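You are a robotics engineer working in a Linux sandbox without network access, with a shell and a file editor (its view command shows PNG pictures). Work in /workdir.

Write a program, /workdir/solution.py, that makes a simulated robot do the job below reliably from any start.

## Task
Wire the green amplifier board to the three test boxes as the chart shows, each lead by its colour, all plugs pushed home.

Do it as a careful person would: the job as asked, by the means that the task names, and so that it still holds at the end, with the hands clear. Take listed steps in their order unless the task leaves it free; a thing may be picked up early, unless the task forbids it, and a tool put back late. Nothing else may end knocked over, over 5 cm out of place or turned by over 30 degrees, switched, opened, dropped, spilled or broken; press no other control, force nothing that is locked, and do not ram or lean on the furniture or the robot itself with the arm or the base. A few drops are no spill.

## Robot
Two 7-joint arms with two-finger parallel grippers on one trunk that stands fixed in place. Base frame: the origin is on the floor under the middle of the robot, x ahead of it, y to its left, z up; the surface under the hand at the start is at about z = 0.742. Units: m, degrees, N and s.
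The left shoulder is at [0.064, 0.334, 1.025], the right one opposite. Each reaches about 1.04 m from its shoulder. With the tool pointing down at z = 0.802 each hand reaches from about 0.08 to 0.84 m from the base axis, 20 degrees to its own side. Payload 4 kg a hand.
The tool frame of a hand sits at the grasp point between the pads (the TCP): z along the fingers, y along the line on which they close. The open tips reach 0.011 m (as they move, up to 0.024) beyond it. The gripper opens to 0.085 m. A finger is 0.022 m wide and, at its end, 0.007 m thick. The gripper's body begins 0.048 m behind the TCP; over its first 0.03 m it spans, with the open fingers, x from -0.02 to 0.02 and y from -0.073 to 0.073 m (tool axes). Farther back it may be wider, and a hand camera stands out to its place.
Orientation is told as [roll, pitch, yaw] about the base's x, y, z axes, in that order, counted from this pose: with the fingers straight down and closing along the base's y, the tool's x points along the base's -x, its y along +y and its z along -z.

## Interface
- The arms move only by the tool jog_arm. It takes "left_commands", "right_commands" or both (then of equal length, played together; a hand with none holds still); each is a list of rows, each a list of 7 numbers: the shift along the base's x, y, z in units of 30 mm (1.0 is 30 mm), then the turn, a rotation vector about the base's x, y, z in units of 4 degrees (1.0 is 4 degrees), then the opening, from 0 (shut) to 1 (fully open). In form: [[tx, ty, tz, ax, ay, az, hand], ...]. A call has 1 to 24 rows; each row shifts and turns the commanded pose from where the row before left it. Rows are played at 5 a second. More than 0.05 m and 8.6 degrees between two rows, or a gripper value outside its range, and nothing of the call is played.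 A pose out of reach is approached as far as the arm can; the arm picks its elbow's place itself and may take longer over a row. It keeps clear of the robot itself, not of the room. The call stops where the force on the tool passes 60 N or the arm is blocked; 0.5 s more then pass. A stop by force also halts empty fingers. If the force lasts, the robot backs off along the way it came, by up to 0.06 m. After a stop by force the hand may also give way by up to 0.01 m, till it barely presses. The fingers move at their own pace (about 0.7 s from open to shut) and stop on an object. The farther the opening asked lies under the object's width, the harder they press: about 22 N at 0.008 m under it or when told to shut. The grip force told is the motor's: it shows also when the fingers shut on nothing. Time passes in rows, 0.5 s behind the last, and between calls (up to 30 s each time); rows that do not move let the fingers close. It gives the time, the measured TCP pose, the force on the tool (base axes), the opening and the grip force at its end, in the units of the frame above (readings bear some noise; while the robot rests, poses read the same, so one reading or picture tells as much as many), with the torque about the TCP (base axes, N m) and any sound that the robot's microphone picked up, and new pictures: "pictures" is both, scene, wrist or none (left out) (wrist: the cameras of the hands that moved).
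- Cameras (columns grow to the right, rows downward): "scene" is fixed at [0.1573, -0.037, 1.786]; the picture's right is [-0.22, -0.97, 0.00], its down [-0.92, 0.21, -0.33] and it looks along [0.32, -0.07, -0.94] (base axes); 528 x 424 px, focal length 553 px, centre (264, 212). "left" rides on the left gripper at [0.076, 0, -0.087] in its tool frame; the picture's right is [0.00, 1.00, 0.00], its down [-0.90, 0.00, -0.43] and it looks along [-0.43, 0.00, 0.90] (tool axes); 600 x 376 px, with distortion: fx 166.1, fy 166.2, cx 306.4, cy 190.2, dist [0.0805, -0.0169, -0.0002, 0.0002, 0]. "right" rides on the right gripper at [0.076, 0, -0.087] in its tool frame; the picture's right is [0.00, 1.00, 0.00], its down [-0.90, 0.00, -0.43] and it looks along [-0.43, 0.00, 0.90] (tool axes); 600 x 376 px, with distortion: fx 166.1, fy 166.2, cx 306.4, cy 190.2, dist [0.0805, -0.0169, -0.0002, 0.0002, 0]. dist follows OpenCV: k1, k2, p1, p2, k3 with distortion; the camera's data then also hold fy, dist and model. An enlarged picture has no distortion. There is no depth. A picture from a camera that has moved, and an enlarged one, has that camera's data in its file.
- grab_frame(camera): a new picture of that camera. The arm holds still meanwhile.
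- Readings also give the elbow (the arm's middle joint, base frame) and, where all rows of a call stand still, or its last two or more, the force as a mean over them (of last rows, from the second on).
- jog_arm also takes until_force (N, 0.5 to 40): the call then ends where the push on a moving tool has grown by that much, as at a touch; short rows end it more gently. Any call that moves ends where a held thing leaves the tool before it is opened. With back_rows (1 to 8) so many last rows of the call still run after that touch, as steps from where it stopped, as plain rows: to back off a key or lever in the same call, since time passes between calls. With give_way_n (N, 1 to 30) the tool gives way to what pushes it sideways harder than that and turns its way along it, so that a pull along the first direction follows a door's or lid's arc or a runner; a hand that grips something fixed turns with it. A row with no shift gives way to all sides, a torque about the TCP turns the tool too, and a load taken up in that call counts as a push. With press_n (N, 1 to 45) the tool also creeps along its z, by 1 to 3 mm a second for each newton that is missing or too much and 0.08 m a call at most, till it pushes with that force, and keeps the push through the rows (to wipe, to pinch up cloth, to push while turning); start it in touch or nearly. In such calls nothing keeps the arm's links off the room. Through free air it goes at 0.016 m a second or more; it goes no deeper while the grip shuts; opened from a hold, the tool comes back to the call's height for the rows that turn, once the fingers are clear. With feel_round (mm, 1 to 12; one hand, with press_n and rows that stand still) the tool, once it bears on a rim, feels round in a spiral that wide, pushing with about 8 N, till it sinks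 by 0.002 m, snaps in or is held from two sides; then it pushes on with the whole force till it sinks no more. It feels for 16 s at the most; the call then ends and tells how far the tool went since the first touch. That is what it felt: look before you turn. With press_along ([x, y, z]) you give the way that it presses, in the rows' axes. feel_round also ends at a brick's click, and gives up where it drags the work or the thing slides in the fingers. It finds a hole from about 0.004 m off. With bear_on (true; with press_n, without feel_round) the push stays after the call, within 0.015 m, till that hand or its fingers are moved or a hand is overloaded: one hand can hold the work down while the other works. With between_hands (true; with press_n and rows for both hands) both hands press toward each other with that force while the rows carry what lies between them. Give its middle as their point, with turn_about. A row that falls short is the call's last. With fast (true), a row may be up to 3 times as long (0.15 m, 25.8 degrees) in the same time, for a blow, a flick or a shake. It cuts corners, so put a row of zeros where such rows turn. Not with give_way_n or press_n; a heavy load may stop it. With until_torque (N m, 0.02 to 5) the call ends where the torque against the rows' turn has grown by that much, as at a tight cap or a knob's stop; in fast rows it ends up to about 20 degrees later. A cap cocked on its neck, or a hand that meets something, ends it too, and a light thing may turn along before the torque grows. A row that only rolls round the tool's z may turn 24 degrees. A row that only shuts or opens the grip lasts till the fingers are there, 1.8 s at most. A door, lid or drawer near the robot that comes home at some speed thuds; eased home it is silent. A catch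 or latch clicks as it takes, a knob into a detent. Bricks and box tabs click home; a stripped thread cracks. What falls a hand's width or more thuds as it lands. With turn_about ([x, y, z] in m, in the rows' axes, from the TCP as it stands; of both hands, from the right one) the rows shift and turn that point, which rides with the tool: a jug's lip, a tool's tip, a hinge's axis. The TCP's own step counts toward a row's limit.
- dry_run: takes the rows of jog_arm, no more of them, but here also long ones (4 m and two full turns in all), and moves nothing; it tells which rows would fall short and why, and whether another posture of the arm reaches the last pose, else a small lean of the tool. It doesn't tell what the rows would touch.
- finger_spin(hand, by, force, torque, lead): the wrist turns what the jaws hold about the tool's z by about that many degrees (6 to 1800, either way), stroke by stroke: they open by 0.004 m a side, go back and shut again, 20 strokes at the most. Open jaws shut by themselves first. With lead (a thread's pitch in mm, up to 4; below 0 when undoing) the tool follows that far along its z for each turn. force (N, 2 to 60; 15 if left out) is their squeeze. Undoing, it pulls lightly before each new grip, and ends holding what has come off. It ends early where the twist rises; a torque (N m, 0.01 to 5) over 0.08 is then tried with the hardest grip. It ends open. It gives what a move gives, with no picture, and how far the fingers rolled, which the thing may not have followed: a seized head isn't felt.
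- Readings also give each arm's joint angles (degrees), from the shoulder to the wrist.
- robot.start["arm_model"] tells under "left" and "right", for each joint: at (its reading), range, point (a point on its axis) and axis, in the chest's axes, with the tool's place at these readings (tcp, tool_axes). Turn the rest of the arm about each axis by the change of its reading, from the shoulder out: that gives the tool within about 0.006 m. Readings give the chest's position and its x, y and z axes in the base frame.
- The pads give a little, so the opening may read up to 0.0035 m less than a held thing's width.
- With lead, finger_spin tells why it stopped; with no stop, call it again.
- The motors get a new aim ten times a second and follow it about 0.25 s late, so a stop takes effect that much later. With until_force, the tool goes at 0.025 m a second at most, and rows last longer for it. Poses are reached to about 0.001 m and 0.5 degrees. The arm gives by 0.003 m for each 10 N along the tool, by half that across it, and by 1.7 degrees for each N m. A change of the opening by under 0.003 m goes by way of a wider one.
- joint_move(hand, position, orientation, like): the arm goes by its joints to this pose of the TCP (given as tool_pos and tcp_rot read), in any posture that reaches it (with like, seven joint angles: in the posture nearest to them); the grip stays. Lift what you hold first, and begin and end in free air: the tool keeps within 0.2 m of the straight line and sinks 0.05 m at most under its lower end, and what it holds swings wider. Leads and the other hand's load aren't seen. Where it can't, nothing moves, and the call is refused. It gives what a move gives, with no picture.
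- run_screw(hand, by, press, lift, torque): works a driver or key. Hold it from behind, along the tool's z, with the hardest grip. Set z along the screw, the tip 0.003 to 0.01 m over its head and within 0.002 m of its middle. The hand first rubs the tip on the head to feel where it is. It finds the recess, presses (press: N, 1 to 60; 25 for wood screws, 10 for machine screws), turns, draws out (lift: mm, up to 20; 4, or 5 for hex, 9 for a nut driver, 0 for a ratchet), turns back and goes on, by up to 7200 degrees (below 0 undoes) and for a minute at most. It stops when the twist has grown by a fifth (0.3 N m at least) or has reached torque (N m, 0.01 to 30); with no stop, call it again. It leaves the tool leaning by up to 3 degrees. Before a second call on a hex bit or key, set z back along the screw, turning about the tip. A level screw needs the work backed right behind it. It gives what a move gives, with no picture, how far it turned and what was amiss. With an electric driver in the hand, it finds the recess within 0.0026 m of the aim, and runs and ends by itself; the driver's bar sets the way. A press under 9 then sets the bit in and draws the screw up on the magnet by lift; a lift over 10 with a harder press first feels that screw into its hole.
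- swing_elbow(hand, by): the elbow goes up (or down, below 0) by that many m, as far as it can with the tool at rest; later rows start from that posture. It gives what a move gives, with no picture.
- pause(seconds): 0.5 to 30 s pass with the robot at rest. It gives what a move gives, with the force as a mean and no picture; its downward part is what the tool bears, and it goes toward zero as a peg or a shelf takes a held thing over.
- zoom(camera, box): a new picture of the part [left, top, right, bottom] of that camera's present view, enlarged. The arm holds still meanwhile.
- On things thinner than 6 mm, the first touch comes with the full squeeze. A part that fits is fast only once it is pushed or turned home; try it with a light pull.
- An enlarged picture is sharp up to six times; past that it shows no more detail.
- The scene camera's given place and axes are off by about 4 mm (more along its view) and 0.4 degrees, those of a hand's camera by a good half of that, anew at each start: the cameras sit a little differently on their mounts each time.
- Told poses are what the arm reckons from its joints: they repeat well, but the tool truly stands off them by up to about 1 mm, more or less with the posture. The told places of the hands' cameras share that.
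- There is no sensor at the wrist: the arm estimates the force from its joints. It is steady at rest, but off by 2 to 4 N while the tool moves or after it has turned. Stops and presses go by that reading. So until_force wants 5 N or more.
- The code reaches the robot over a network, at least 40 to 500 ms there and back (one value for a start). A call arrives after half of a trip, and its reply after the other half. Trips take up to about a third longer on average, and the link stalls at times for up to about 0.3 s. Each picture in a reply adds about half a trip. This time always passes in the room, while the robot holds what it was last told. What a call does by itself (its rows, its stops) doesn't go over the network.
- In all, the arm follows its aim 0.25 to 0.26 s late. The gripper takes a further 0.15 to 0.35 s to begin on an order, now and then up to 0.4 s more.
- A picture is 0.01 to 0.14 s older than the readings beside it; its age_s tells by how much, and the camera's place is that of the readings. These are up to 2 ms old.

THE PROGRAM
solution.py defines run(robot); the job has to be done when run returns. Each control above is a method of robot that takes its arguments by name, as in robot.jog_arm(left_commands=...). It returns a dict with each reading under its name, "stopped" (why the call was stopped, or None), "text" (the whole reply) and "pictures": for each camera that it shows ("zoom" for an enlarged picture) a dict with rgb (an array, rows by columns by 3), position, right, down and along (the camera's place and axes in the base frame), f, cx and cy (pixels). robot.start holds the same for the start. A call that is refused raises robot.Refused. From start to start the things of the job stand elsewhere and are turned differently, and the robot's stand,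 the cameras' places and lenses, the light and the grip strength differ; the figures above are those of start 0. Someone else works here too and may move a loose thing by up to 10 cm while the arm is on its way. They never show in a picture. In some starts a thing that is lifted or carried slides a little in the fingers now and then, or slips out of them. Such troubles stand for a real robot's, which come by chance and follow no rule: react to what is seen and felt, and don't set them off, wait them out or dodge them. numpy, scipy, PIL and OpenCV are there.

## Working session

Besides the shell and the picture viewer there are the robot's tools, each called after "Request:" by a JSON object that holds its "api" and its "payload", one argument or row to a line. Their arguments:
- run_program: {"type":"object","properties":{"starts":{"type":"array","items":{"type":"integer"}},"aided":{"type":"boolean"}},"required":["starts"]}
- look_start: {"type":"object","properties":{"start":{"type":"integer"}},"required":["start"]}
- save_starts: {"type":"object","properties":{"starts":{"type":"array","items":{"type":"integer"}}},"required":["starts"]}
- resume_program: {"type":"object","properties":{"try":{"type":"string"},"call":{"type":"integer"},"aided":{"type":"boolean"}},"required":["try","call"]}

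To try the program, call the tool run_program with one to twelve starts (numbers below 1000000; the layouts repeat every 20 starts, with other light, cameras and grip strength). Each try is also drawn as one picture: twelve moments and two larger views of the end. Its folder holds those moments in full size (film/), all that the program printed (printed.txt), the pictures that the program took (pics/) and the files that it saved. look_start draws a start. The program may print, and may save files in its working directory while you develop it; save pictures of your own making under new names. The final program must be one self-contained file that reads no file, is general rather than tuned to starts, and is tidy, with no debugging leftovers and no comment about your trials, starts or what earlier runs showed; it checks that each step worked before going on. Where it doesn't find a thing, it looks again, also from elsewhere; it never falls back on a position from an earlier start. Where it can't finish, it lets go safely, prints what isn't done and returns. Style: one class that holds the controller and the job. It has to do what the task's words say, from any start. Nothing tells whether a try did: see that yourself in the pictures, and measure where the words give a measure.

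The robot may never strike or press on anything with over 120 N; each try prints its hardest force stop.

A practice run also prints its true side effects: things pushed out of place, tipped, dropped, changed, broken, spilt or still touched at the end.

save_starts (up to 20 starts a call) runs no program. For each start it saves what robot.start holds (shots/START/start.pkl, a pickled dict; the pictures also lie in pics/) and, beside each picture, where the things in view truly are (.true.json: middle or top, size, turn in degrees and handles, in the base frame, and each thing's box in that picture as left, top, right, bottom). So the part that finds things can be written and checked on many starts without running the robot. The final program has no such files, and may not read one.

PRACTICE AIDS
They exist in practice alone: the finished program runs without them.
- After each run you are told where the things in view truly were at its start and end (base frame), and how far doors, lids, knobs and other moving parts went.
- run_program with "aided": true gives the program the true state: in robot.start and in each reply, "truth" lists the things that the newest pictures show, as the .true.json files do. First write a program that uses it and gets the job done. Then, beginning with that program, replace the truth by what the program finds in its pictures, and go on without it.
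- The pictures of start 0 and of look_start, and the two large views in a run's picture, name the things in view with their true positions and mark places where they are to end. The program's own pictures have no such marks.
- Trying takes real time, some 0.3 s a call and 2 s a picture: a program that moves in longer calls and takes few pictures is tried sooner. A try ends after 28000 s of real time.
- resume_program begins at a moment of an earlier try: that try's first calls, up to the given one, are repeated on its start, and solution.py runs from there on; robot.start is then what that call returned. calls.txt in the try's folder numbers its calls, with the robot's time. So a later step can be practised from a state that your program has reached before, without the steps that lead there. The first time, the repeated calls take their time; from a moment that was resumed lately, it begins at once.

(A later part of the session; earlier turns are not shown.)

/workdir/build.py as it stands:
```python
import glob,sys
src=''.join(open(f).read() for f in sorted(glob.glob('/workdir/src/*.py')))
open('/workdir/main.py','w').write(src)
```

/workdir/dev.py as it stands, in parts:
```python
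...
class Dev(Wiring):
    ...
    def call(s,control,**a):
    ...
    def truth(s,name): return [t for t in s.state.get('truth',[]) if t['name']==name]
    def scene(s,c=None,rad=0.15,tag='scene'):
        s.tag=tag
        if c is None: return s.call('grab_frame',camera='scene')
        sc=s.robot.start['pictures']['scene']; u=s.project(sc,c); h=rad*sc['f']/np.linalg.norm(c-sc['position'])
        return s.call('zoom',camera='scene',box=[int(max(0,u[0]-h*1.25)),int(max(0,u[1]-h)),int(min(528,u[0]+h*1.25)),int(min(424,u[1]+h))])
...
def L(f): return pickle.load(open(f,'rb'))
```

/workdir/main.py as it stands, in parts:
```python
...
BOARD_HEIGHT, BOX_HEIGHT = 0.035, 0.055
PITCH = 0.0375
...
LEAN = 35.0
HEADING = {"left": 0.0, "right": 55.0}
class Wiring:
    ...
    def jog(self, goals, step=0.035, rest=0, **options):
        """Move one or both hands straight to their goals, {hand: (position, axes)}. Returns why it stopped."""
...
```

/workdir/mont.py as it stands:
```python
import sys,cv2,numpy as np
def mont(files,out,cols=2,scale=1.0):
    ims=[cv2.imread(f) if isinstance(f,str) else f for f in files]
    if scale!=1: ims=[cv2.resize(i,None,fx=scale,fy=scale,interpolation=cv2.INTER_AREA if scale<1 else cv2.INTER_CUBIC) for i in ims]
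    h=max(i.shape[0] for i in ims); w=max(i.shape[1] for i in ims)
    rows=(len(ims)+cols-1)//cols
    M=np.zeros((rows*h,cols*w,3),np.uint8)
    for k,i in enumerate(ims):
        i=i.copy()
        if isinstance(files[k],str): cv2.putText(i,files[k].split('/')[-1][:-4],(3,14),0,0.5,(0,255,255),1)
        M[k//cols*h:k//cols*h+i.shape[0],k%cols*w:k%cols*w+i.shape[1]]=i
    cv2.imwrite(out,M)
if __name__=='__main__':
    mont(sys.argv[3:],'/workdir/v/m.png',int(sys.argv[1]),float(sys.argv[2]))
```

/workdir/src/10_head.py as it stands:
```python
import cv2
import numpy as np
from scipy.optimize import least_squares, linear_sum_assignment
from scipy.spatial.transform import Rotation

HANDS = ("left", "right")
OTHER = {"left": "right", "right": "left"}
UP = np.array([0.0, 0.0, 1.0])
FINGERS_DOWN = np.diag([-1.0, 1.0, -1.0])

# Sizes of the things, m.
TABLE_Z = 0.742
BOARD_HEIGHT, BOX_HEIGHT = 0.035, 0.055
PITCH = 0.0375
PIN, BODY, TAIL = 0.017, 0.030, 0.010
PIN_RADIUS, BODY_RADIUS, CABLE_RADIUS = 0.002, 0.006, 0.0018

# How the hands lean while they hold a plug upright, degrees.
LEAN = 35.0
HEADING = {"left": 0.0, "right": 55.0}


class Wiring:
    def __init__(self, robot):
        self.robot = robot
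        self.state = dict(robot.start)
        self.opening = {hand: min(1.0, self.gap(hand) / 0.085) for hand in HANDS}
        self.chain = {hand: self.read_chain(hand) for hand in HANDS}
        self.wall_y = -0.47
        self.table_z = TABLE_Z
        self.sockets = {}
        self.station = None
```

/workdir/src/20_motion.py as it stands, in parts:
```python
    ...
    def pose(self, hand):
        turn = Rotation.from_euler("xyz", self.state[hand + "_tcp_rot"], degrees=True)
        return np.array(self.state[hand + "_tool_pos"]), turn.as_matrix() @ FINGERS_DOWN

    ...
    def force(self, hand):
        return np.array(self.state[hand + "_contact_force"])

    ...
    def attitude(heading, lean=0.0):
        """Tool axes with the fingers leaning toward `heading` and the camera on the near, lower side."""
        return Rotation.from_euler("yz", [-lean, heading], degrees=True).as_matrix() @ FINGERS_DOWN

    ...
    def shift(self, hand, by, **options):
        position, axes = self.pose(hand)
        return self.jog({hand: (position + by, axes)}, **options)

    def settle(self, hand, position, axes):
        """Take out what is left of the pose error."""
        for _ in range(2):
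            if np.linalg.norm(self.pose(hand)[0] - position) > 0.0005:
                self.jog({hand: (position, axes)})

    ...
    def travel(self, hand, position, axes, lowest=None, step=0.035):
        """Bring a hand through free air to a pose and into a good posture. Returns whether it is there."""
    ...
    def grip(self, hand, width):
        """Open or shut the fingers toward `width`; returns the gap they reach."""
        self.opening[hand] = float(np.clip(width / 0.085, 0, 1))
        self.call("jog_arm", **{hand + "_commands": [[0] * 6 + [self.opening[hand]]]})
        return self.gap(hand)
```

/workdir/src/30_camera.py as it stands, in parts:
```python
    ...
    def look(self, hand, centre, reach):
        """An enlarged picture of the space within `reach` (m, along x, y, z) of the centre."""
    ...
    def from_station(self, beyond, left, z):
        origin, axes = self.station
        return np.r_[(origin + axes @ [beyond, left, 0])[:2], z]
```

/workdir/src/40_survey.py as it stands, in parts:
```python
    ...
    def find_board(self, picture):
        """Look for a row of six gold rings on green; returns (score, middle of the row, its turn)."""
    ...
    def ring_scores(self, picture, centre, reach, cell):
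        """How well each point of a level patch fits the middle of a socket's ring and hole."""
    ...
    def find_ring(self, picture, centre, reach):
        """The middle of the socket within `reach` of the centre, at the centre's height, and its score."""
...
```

```bash
cd /workdir; cat >> src/40_survey.py <<'EOF'
    def park(self, hand):
        """Raise a hand to its own side, out of the other's way."""
        if hand == "left":
            return self.travel(hand, (0.45, 0.2, 1.08), self.attitude(0, 10))
        return self.travel(hand, (0.38, -0.27, 1.22), self.attitude(55, 10))

    def locate_station(self):
        """Find the board and with it the frame of the work place."""
        for x, y in ((0.52, -0.05), (0.45, 0.1), (0.5, -0.15), (0.6, 0.0)):
            if not self.travel("left", (x, y, 1.0), self.attitude(0, 12)):
                continue
            score, middle, turn = self.find_board(self.look("left", np.array([x + 0.03, y - 0.05, 0.78]), (0.17, 0.2, 0)))
            if score > 0.35:
                self.station = (middle, Rotation.from_euler("z", turn).as_matrix())
                self.wall_y = middle[1] - 0.4
                return True
        return False

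    def rings_in_view(self, picture):
        """The sockets that a picture shows, {(row, index): (point, score)}; the index counts from the left."""
        seen = {}
        for i in range(6):
            guess = self.from_station(0, (2.5 - i) * PITCH, self.table_z + BOARD_HEIGHT)
            seen["board", i] = self.find_ring(picture, guess, 0.012)
        for box in range(3):
            guess = self.from_station(0.072, (1 - box) * 0.095, self.table_z + BOX_HEIGHT)
            cell = 0.0006
            score, points = self.ring_scores(picture, guess, (0.03, 0.025 + PITCH / 2), cell)
            pair = cv2.dilate(score, np.ones((7, 3)))
            half = round(PITCH / 2 / cell)
            pair = pair[:, 2 * half:] + pair[:, :-2 * half]
            middle = points[:, half:-half][np.unravel_index(pair.argmax(), pair.shape)]
            for side in range(2):
                seen["box", 2 * box + side] = self.find_ring(picture, middle + (0, (0.5 - side) * PITCH, 0), 0.006)
        return {name: point for name, (point, score) in seen.items() if score > 0.55}

    def survey(self, hand):
        """Measure the sockets with the camera of this hand, held as it will be when it plugs in."""
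        axes = self.attitude(HEADING[hand], LEAN)
        sights = {}
        middle = self.from_station(0.035, 0, self.table_z + 0.045)
        for count, (beyond, left, height) in enumerate([(0.0, 0.07, 0.15), (0.04, 0.0, 0.17), (-0.02, -0.04, 0.13),
                                                        (0.03, 0.04, 0.2), (-0.04, 0.02, 0.18), (0.02, -0.05, 0.16)]):
            if count >= 3 and len(sights) == 12 and min(map(len, sights.values())) >= 2:
                break
            if self.travel(hand, self.from_station(beyond, left + (0.04 if hand == "right" else 0), middle[2] + height), axes):
                picture = self.look(hand, middle, (0.05, 0.135, 0))
                for name, point in self.rings_in_view(picture).items():
                    sights.setdefault(name, []).append((picture["position"], point))
        if len(sights) < 12:
            return False
        for row in ("board", "box"):
            names = [name for name in sights if name[0] == row]

            def crossings(name, z):
                return np.array([eye + (point - eye) * (z - eye[2]) / (point[2] - eye[2]) for eye, point in sights[name]])

            def scatter(z):
                return np.concatenate([(crossings(name, z[0]) - crossings(name, z[0]).mean(axis=0)).ravel() for name in names])

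            fit = least_squares(scatter, [sights[names[0]][0][1][2]], loss="soft_l1", f_scale=0.0005, x_scale=0.001)
            self.sockets.update({(hand, *name): np.median(crossings(name, fit.x[0]), axis=0) for name in names})
            print(hand, row, fit.x, np.abs(fit.fun).max(), fit.fun.std())
        return True

EOF
python3 build.py
cat > solution.py <<'EOF'
import sys; sys.path.insert(0,'/workdir')
from dev import *
def run(robot):
    w=Dev(robot)
    p,R=w.pose('right'); w.travel('right',(p[0],max(p[1],-0.3),1.12),R)
    print(w.park('right'))
    w.tag='board';print(w.locate_station(),w.station)
    w.tag='sl';print(w.survey('left'))
    w.tag='chart'; w.travel('left',w.from_station(0.02,0,0.97),w.attitude(0,35)); w.look('left',w.from_station(0.32,0,0.86),(0.04,0.2,0.1))
    w.tag='leadl'; w.travel('left',w.from_station(0.02,0.25,1.02),w.attitude(0,10)); w.look('left',w.from_station(0.0,0.26,0.745),(0.19,0.17,0))
    w.park('left')
    w.tag='sr';print(w.survey('right'))
    w.tag='leadr'; w.travel('right',w.from_station(0.0,-0.17,1.02),w.attitude(30,10)); w.look('right',w.from_station(0.0,-0.26,0.745),(0.19,0.15,0))
    for r in('board','box'):
        for i in range(6): print(r,i,w.sockets.get(('left',r,i)),w.sockets.get(('right',r,i)))
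    pickle.dump((w.sockets,w.station),open('sock.pk','wb'))
EOF
```

```text
(no output)
```

Request:
{"api": "run_program", "payload": {
  "starts": [1]
}}

```text
start 1: the program ran to its end; ended at 53 s after 29 calls; force stops 0; side effects: none; picture: runs/006_start1/film.png
truly, at the start (base frame, m): red test lead middle [0.557, -0.318, 0.744]; red plug middle [0.461, -0.301, 0.747], turned 91.0 degrees; red plug middle [0.462, -0.337, 0.747], turned 91.0 degrees; black test lead middle [0.625, 0.192, 0.744]; black plug middle [0.544, 0.245, 0.747], turned 67.0 degrees; black plug middle [0.531, 0.212, 0.747], turned 67.0 degrees; yellow test lead middle [0.576, -0.403, 0.744]; yellow plug middle [0.482, -0.383, 0.747], turned 90.0 degrees; yellow plug middle [0.481, -0.419, 0.747], turned 89.0 degrees; green test lead middle [0.772, 0.1, 0.744]; green plug middle [0.677, 0.087, 0.747], turned 108.0 degrees; green plug middle [0.688, 0.053, 0.747], turned 108.0 degrees; blue test lead middle [0.538, 0.152, 0.744]; blue plug middle [0.442, 0.151, 0.747], turned 101.0 degrees; blue plug middle [0.449, 0.115, 0.747], turned 101.0 degrees; white test lead middle [0.653, -0.446, 0.744]
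truly, at the end (base frame, m): red test lead middle [0.557, -0.318, 0.744]; red plug middle [0.461, -0.301, 0.747], turned 91.0 degrees; red plug middle [0.462, -0.337, 0.747], turned 91.0 degrees; black test lead middle [0.625, 0.192, 0.744]; black plug middle [0.544, 0.245, 0.747], turned 67.0 degrees; black plug middle [0.531, 0.212, 0.747], turned 67.0 degrees; yellow test lead middle [0.576, -0.403, 0.744]; yellow plug middle [0.482, -0.383, 0.747], turned 90.0 degrees; yellow plug middle [0.481, -0.419, 0.747], turned 89.0 degrees; green test lead middle [0.772, 0.1, 0.744]; green plug middle [0.677, 0.087, 0.747], turned 108.0 degrees; green plug middle [0.688, 0.053, 0.747], turned 108.0 degrees; blue test lead middle [0.538, 0.152, 0.744]; blue plug middle [0.442, 0.151, 0.747], turned 101.0 degrees; blue plug middle [0.449, 0.115, 0.747], turned 101.0 degrees; white test lead middle [0.653, -0.446, 0.744]
2073959666 0.00014676058317810695
left box [0.7995] 0.00046440960047635337 0.00023412786605254136
True
  [11] t29.0 jog_arm l [0.6235, -0.12, 0.9702] [-0.1, -35.0, 0.1] F [-1.2, -1.3, -0.7] gap 0.0851 q [46, 45, -7, 64, 39, 54, 111] 
  [12] pic p005_chart left
  [13] t32.3 jog_arm l [0.6249, 0.1314, 1.0196] [-0.3, -9.8, 0.0] F [-0.6, -1.4, 0.2] gap 0.0851 q [10, 36, -22, 64, 18, 74, 150] 
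  [14] pic p006_leadl left
  [15] t34.9 jog_arm l [0.45, 0.1991, 1.0796] [0.0, -10.2, 0.0] F [-0.8, -0.4, -1.1] gap 0.0851 q [1, 8, -24, 93, 8, 70, 154] 
  [16] t38.4 jog_arm r [0.6036, -0.0093, 0.9379] [-0.2, -34.8, 55.0] F [3.5, 1.3, -1.1] gap 0.0851 q [8, 34, -22, 94, -14, 24, -137] 
  [17] pic p007_sr right
  [18] t40.5 jog_arm r [0.6444, -0.0809, 0.957] [0.3, -35.1, 54.7] F [3.6, 2.6, -0.9] gap 0.0851 q [-4, 36, -25, 89, -16, 32, -128] 
  [19] pic p008_sr right
  [20] t42.6 jog_arm r [0.5828, -0.1203, 0.9172] [0.1, -35.2, 54.7] F [2.8, 3.3, 0.8] gap 0.0851 q [-14, 33, -32, 105, -20, 20, -118] 
  [21] pic p009_sr right
  [22] t45.0 jog_arm r [0.6351, -0.0397, 0.9866] [-0.3, -34.8, 55.4] F [2.2, 2.1, -1.8] gap 0.0851 q [3, 33, -22, 86, -14, 35, -134] 
  [23] pic p010_sr right
  [24] t47.1 jog_arm r [0.564, -0.06, 0.9684] [-0.5, -35.1, 55.4] F [3.4, 2.4, -1.4] gap 0.0851 q [-2, 26, -27, 103, -18, 25, -129] 
  [25] pic p011_sr right
  [26] t49.4 jog_arm r [0.6237, -0.1301, 0.9459] [0.7, -35.0, 54.3] F [1.9, 1.8, 0.5] gap 0.0851 q [-13, 34, -30, 95, -17, 30, -121] 
  [27] pic p012_sr right
right board [0.7764] 0.0005540737071468432 0.00023813265529276767
right box [0.797] 0.0006511719561965723 0.00026839117503629594
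True
  [28] t52.3 jog_arm r [0.6043, -0.2903, 1.0216] [0.2, -10.1, 30.3] F [2.7, 1.3, 0.3] gap 0.0851 q [-3, 28, -6, 76, -2, 68, -152] 
  [29] pic p013_leadr right
board 0 [ 0.6021 -0.0246  0.7793] [ 0.6012 -0.0234  0.7764]
board 1 [ 0.6021 -0.0624  0.7793] [ 0.6013 -0.0615  0.7764]
board 2 [ 0.6021 -0.1001  0.7793] [ 0.6012 -0.0995  0.7764]
board 3 [ 0.6021 -0.138   0.7793] [ 0.6012 -0.1374  0.7764]
board 4 [ 0.6023 -0.1759  0.7793] [ 0.6014 -0.1757  0.7764]
board 5 [ 0.6024 -0.2139  0.7793] [ 0.6017 -0.2136  0.7764]
box 0 [ 0.6716 -0.0088  0.7995] [ 0.671  -0.0073  0.797 ]
box 1 [ 0.6715 -0.0467  0.7995] [ 0.6711 -0.0454  0.797 ]
box 2 [ 0.6718 -0.1001  0.7995] [ 0.6715 -0.0992  0.797 ]
box 3 [ 0.672  -0.1381  0.7995] [ 0.6717 -0.1374  0.797 ]
box 4 [ 0.6721 -0.1919  0.7995] [ 0.6717 -0.1913  0.797 ]
box 5 [ 0.6724 -0.2299  0.7995] [ 0.6719 -0.2296  0.797 ]
```

```bash
cd /workdir/runs/006_start1; python3 ../../mont.py 3 1 p00[1-9]*.png p01[0-3]*.png; head -20 printed.txt
```

```text
  [1] t2.2 joint_move r [0.4406, -0.2999, 1.1204] [0.0, 0.0, 0.1] F [1.3, 0.1, -1.6] gap 0.0851 q [-25, 12, -37, 82, 8, 89, 168] 
  [2] t18.2 joint_move r [0.3802, -0.2699, 1.2195] [0.1, -10.0, 55.2] F [2.8, 1.2, 1.1] gap 0.0851 q [-10, -2, -12, 77, -8, 98, -129] 
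True
  [3] t20.1 jog_arm l [0.5196, -0.0503, 0.9992] [0.1, -11.8, 0.0] F [-2.5, -0.5, 0.0] gap 0.0851 q [34, 37, -19, 67, 21, 71, 126] 
  [4] pic p001_board left
True (array([ 0.604, -0.12 ,  0.777]), array([[1., 0., 0.],
       [0., 1., 0.],
       [0., 0., 1.]]))
  [5] t22.4 jog_arm l [0.6047, -0.0498, 0.938] [0.0, -34.9, 0.2] F [-2.2, -0.9, 0.3] gap 0.0851 q [43, 38, -5, 83, 44, 42, 104] 
  [6] pic p002_sl left
  [7] t24.6 jog_arm l [0.6434, -0.1199, 0.9565] [0.1, -34.9, -0.4] F [-2.3, -0.9, -0.4] gap 0.0851 q [44, 48, -8, 61, 40, 53, 112] 
  [8] pic p003_sl left
  [9] t26.9 jog_arm l [0.584, -0.1603, 0.9172] [0.0, -35.5, 0.0] F [-0.7, -0.3, -0.8] gap 0.0851 q [53, 49, -4, 67, 42, 51, 102] 
  [10] pic p004_sl left
left board [0.7793] 0.0003701662073959666 0.00014676058317810695
left box [0.7995] 0.00046440960047635337 0.00023412786605254136
True
  [11] t29.0 jog_arm l [0.6235, -0.12, 0.9702] [-0.1, -35.0, 0.1] F [-1.2, -1.3, -0.7] gap 0.0851 q [46, 45, -7, 64, 39, 54, 111] 
  [12] pic p005_chart left
  [13] t32.3 jog_arm l [0.6249, 0.1314, 1.0196] [-0.3, -9.8, 0.0] F [-0.6, -1.4, 0.2] gap 0.0851 q [10, 36, -22, 64, 18, 74, 150] 
```

View /workdir/v/m.png

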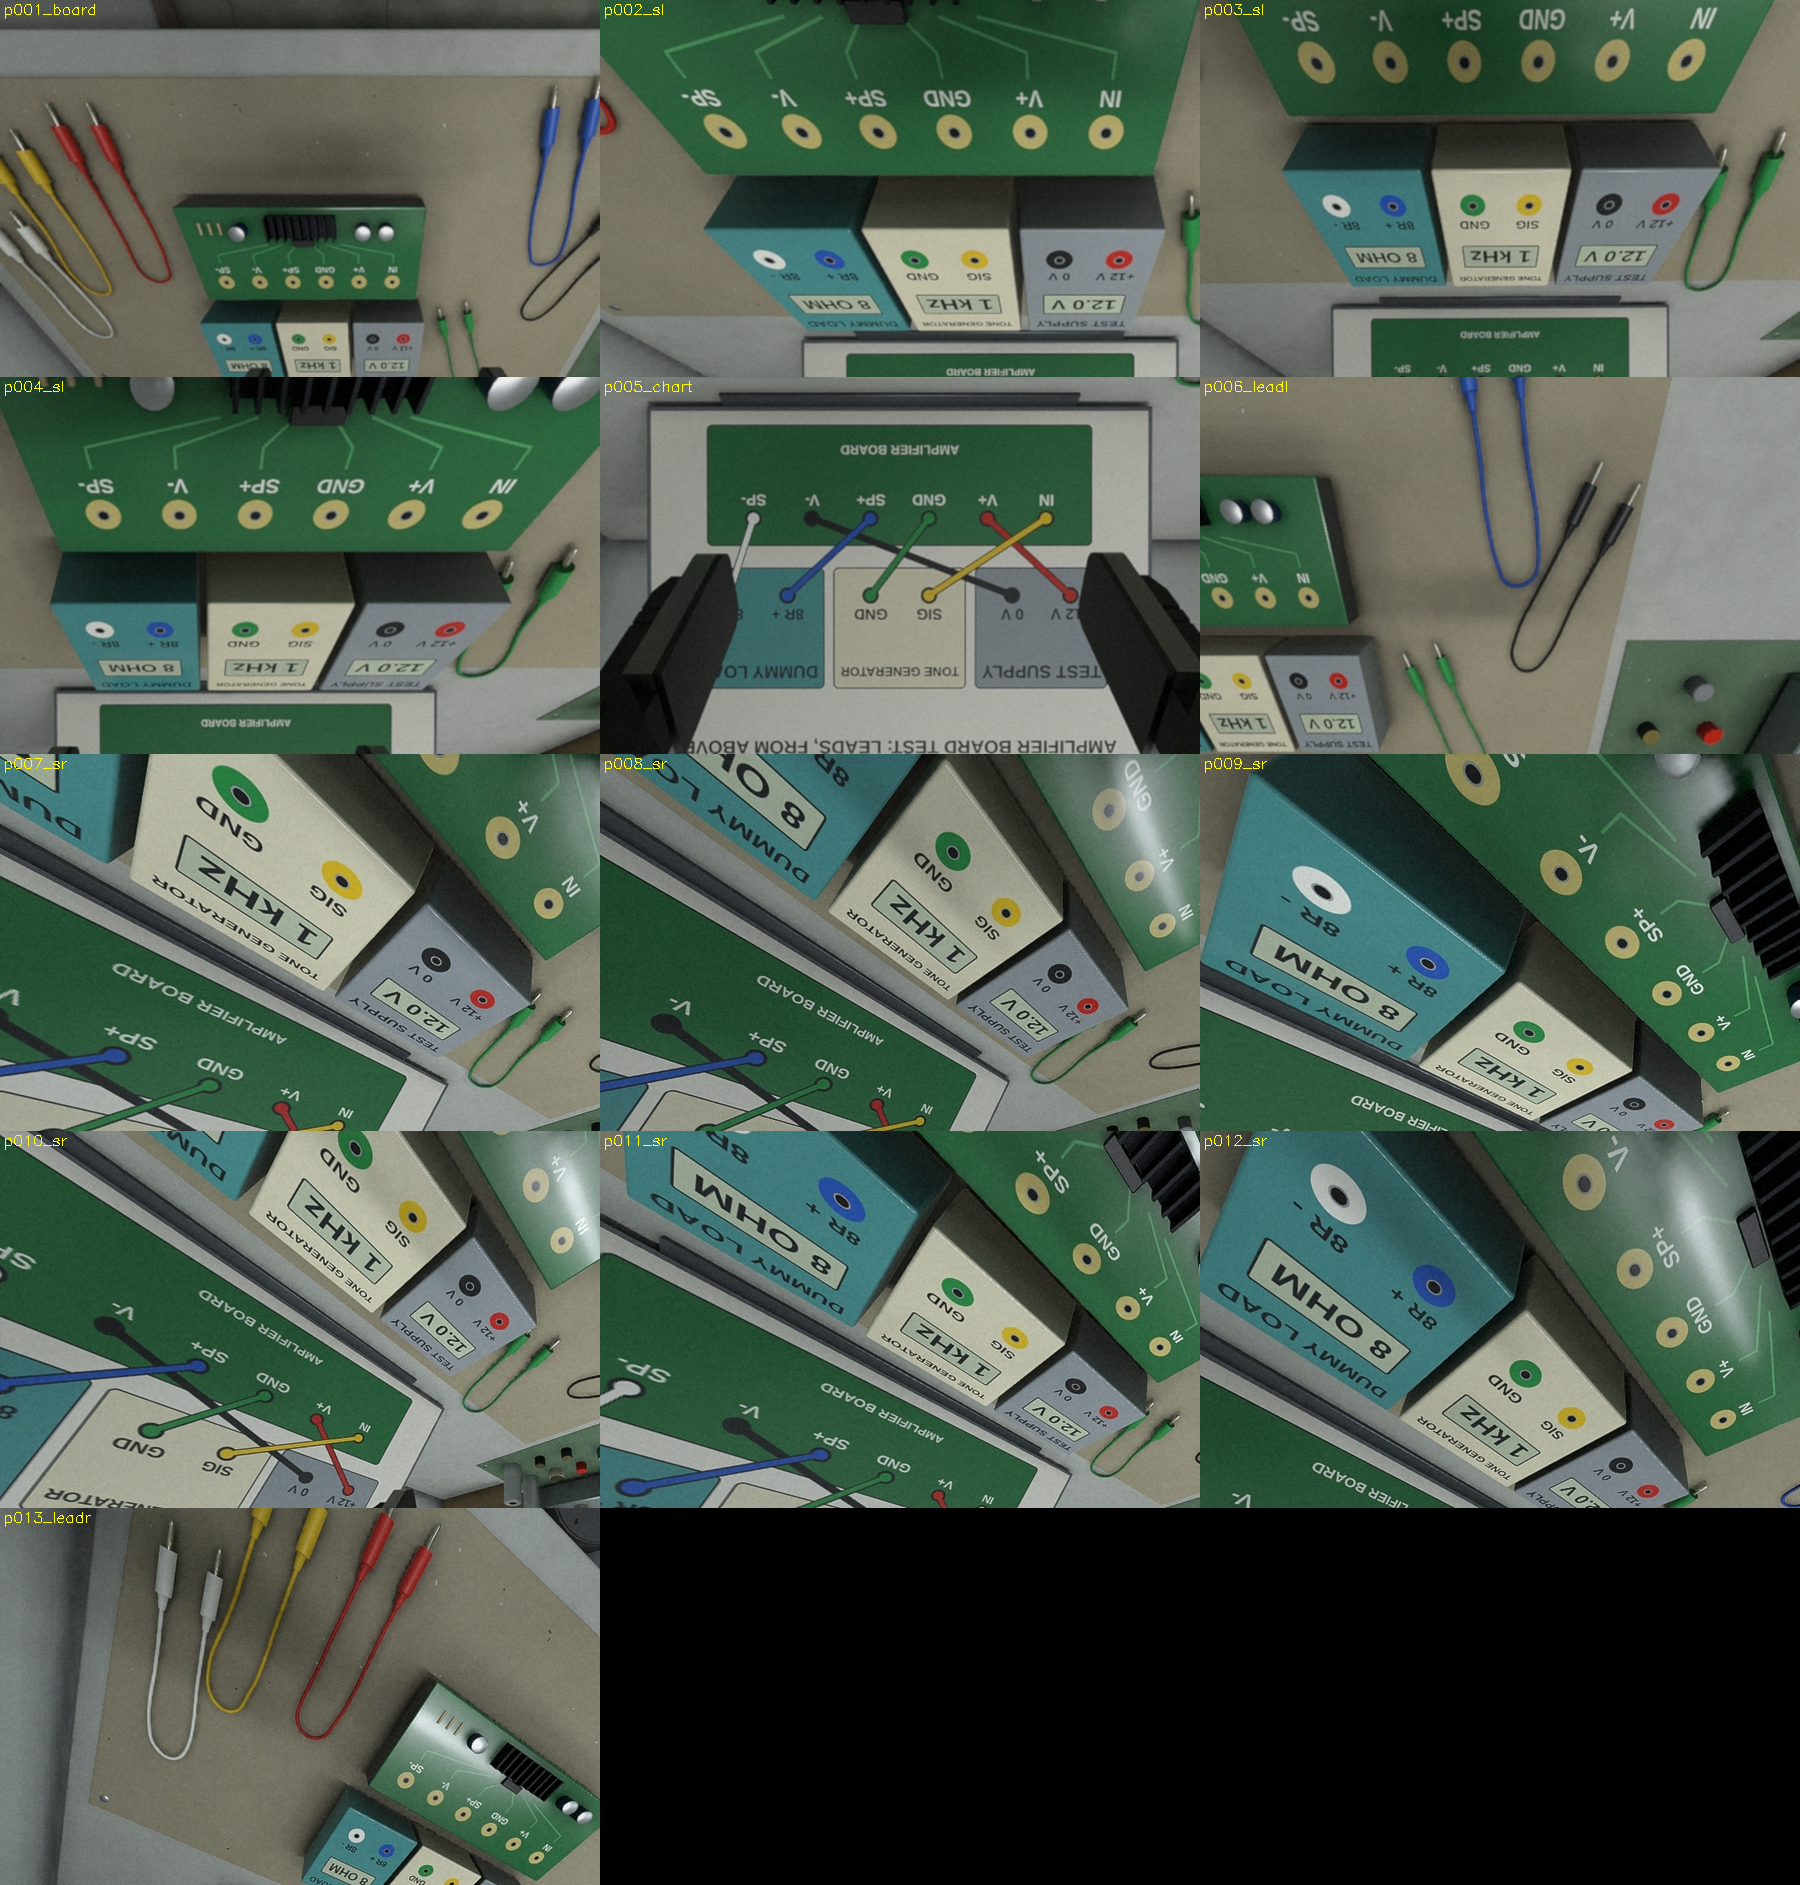

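```bash
cd /workdir; sed -i 's/PITCH = 0.0375/PITCH = 0.038/' src/10_head.py; python3 build.py
cat > solution.py <<'EOF'
import sys; sys.path.insert(0,'/workdir')
from dev import *
def plugs(w,col):
    w.tag='t'; w.call('grab_frame',camera='scene'); T=w.truth(col+' plug')
    if len(T)<2:
        w.call('grab_frame',camera='left'); T2=w.truth(col+' plug')
        if len(T2)>len(T): T=T2
    print('   TRUTH',[(t['centre'],t['tilt'],t['yaw']) for t in T]); return T
def regrasp(w,h,col):
    w.call('pause',seconds=3)
    o=w.pose(OTHER[h])[0]
    c=np.array(max(plugs(w,col),key=lambda t:np.linalg.norm(t['centre']-o))['centre'])
    R=w.attitude(HEADING[h],LEAN); G=c+[0,0,-0.0285+PIN+0.023]; tcp=G-R[:,2]*0.012
    fw=np.array([R[0,2],R[1,2],0]);fw/=np.linalg.norm(fw)
    w.opening[h]=0.5
    print(w.travel(h,tcp-fw*0.08,R))
    w.tag='dang'; w.look(h,c,(0.04,0.04,0.05))
    w.jog({h:(tcp,R)},0.015); plugs(w,col); w.tag='in'; w.look(h,c,(0.03,0.03,0.03))
    w.grip(h,0); plugs(w,col); w.tag='held'; w.look(h,c,(0.02,0.02,0.03)); w.scene(c)
def insert(w,h,col,S):
    R=w.attitude(HEADING[h],LEAN)
    def tip():
        p=w.pose(h)[0]; return np.array(min(plugs(w,col),key=lambda t:np.linalg.norm(t['centre']-p))['centre'])-[0,0,0.0285]
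    off=tip()-w.pose(h)[0]
    w.jog({h:(S+[0,0,0.008]-off,R)},0.02); w.settle(h,S+[0,0,0.008]-off,R)
    print('tip err',tip()-S); w.tag='above'; w.look(h,S+[0,0,0.015],(0.02,0.02,0.03))
    for i in range(14):
        w.shift(h,[0,0,-0.002],rest=2)
        if w.force(h)[2]>25: break
    print('tip',tip()-S); w.tag='home'; w.look(h,S+[0,0,0.015],(0.02,0.02,0.03)); w.scene(S)
    w.grip(h,0.024); print('tip',tip()-S)
    w.shift(h,-R[:,2]*0.06,step=0.015); w.tag='left'; w.look(h,S+[0,0,0.015],(0.03,0.03,0.04)); w.shift(h,[0,0,0.1]);w.scene(S)
def run(robot):
    w=Dev(robot); col='blue'
    w.sockets,w.station=L('/workdir/runs/006_start1/sock.pk'); w.wall_y=-0.52
    pl=w.truth(col+' plug')[0]; c=np.array(pl['centre']); R=w.attitude(pl['yaw']-90)
    p,Ra=w.pose('right'); w.travel('right',(p[0],max(p[1],-0.3),1.12),Ra); w.park('right')
    w.opening['left']=0.35
    w.travel('left',c+[0,0,0.08],R); w.jog({'left':(c+[0,0,0.021],R)},0.015); w.grip('left',0)
    w.shift('left',[0,0,0.4],step=0.025)
    w.travel('left',(0.44,0.0,1.22),w.attitude(0,0))
    regrasp(w,'right',col)
    w.jog({'right':(np.array([0.48,-0.08,1.15]),w.attitude(55,35)),'left':(np.array([0.48,0.09,1.03]),w.attitude(0,20))},0.02)
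    w.scene(); w.grip('left',0.05); w.shift('left',[-0.05,0.05,0.02]); w.scene()
    regrasp(w,'left',col)
    SR,SL=w.sockets['right','box',4],w.sockets['left','board',3]
    RR,RL=w.attitude(55,35),w.attitude(0,35)
    w.jog({'right':(SR+[0,0,0.12],RR),'left':(SR+[-0.05,0.18,0.12],RL)},0.02); w.scene(SR)
    insert(w,'right',col,SR)
    w.park('right')
    w.jog({'left':(SL+[0,0,0.1],RL)},0.02); w.scene(SR)
    insert(w,'left',col,SL)
    w.park('left'); w.scene(SR); plugs(w,col)
EOF
```

```text
(no output)
```

Request:
{"api": "run_program", "payload": {
  "starts": [1],
  "aided": true
}}

```text
start 1: the program ran to its end; ended at 151 s after 99 calls; force stops 0; side effects: none; picture: runs/007_start1/film.png
truly, at the start (base frame, m): red test lead middle [0.557, -0.318, 0.744]; red plug middle [0.461, -0.301, 0.747], turned 91.0 degrees; red plug middle [0.462, -0.337, 0.747], turned 91.0 degrees; black test lead middle [0.625, 0.192, 0.744]; black plug middle [0.544, 0.245, 0.747], turned 67.0 degrees; black plug middle [0.531, 0.212, 0.747], turned 67.0 degrees; yellow test lead middle [0.576, -0.403, 0.744]; yellow plug middle [0.482, -0.383, 0.747], turned 90.0 degrees; yellow plug middle [0.481, -0.419, 0.747], turned 89.0 degrees; green test lead middle [0.772, 0.1, 0.744]; green plug middle [0.677, 0.087, 0.747], turned 108.0 degrees; green plug middle [0.688, 0.053, 0.747], turned 108.0 degrees; blue test lead middle [0.538, 0.152, 0.744]; blue plug middle [0.442, 0.151, 0.747], turned 101.0 degrees; blue plug middle [0.449, 0.115, 0.747], turned 101.0 degrees; white test lead middle [0.653, -0.446, 0.744]
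truly, at the end (base frame, m): red test lead middle [0.557, -0.318, 0.744]; red plug middle [0.461, -0.301, 0.747], turned 91.0 degrees; red plug middle [0.462, -0.337, 0.747], turned 91.0 degrees; black test lead middle [0.625, 0.192, 0.744]; black plug middle [0.544, 0.245, 0.747], turned 67.0 degrees; black plug middle [0.531, 0.212, 0.747], turned 67.0 degrees; yellow test lead middle [0.576, -0.403, 0.744]; yellow plug middle [0.482, -0.383, 0.747], turned 90.0 degrees; yellow plug middle [0.481, -0.419, 0.747], turned 89.0 degrees; green test lead middle [0.772, 0.1, 0.744]; green plug middle [0.677, 0.087, 0.747], turned 108.0 degrees; green plug middle [0.688, 0.053, 0.747], turned 108.0 degrees; blue test lead middle [0.647, -0.12, 0.812]; blue plug middle [0.611, -0.046, 0.788], turned -107.0 degrees; blue plug middle [0.67, -0.193, 0.813], turned -93.0 degrees; white test lead middle [0.653, -0.446, 0.744]
  [77] t123.4 jog_arm l [0.5941, -0.1381, 0.8289] [0.4, -34.9, -0.4] F [-2.2, -1.4, -0.8] gap 0.0116 q [45, 55, -14, 73, 60, 46, 88] 
  [78] t124.8 jog_arm l [0.594, -0.1381, 0.8278] [0.4, -34.9, -0.3] F [-2.1, -1.6, 1.8] gap 0.0116 q [45, 55, -14, 73, 60, 46, 87] 
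  [79] t126.3 jog_arm l [0.594, -0.1382, 0.8277] [0.4, -35.0, -0.3] F [-2.9, -0.7, 4.7] gap 0.0116 q [45, 55, -14, 73, 60, 46, 87] 
  [80] t127.7 jog_arm l [0.594, -0.1383, 0.8275] [0.4, -35.1, -0.3] F [-3.3, 0.1, 7.3] gap 0.0116 q [46, 55, -14, 73, 60, 46, 87] 
  [81] t129.2 jog_arm l [0.594, -0.1385, 0.8275] [0.5, -35.1, -0.3] F [-4.3, 0.8, 9.8] gap 0.0116 q [46, 55, -14, 73, 60, 46, 87] 
  [82] t130.6 jog_arm l [0.5943, -0.1388, 0.8274] [0.4, -35.2, -0.3] F [-5.3, 0.9, 12.1] gap 0.0116 q [46, 55, -14, 73, 60, 46, 87] 
  [83] t132.1 jog_arm l [0.5943, -0.1389, 0.8273] [0.3, -35.3, -0.2] F [-4.6, 0.5, 12.7] gap 0.0116 q [46, 55, -14, 73, 60, 46, 87] 
  [84] t133.5 jog_arm l [0.5944, -0.1391, 0.8273] [0.3, -35.4, -0.2] F [-5.3, 1.1, 14.9] gap 0.0116 q [46, 55, -14, 73, 60, 46, 87] 
  [85] t135.0 jog_arm l [0.5948, -0.1391, 0.8273] [0.2, -35.5, -0.2] F [-5.8, 1.4, 17.7] gap 0.0116 q [46, 55, -14, 73, 60, 46, 86] 
  [86] t136.4 jog_arm l [0.5956, -0.1392, 0.8271] [0.0, -35.6, 0.0] F [-5.0, 1.8, 19.4] gap 0.0116 q [46, 55, -14, 73, 61, 45, 86] 
  [87] t137.9 jog_arm l [0.5962, -0.1392, 0.8266] [0.0, -35.8, 0.0] F [-4.5, 2.3, 20.9] gap 0.0116 q [46, 55, -14, 73, 61, 45, 86] 
  [88] pic p031_t scene
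   TRUTH [([0.605, -0.139, 0.805], 4, -117.0), ([0.67, -0.193, 0.813], 0, -93.0)]
tip [ 0.0029 -0.001  -0.0028]
  [89] pic p032_home left
  [90] pic p033_scene scene
  [91] t141.8 jog_arm l [0.5957, -0.139, 0.8269] [0.0, -35.9, 0.0] F [-1.7, -1.1, -1.0] gap 0.0241 q [46, 55, -13, 74, 61, 45, 86] 
  [92] pic p034_t scene
   TRUTH [([0.596, -0.14, 0.805], 5, -106.0), ([0.67, -0.193, 0.813], 0, -93.0)]
tip [-0.0061 -0.002  -0.0028]
  [93] t144.2 jog_arm l [0.5596, -0.1383, 0.858] [0.1, -34.8, -0.1] F [-2.0, -0.8, -0.3] gap 0.0241 q [47, 50, -15, 77, 59, 48, 86] 
  [94] pic p035_left left
  [95] t146.2 jog_arm l [0.5599, -0.1373, 0.958] [0.1, -34.7, 0.0] F [-2.3, -2.1, -0.7] gap 0.0241 q [45, 44, -20, 71, 52, 58, 97] 
  [96] pic p036_scene scene
  [97] t150.0 jog_arm l [0.4491, 0.1999, 1.0798] [-0.1, -10.4, -0.2] F [-0.1, -1.1, 0.6] gap 0.0241 q [-7, 9, -33, 93, 10, 70, 152] 
  [98] pic p037_scene scene
  [99] pic p038_t scene
   TRUTH [([0.611, -0.046, 0.788], 72, -107.0), ([0.67, -0.193, 0.813], 0, -93.0)]
```

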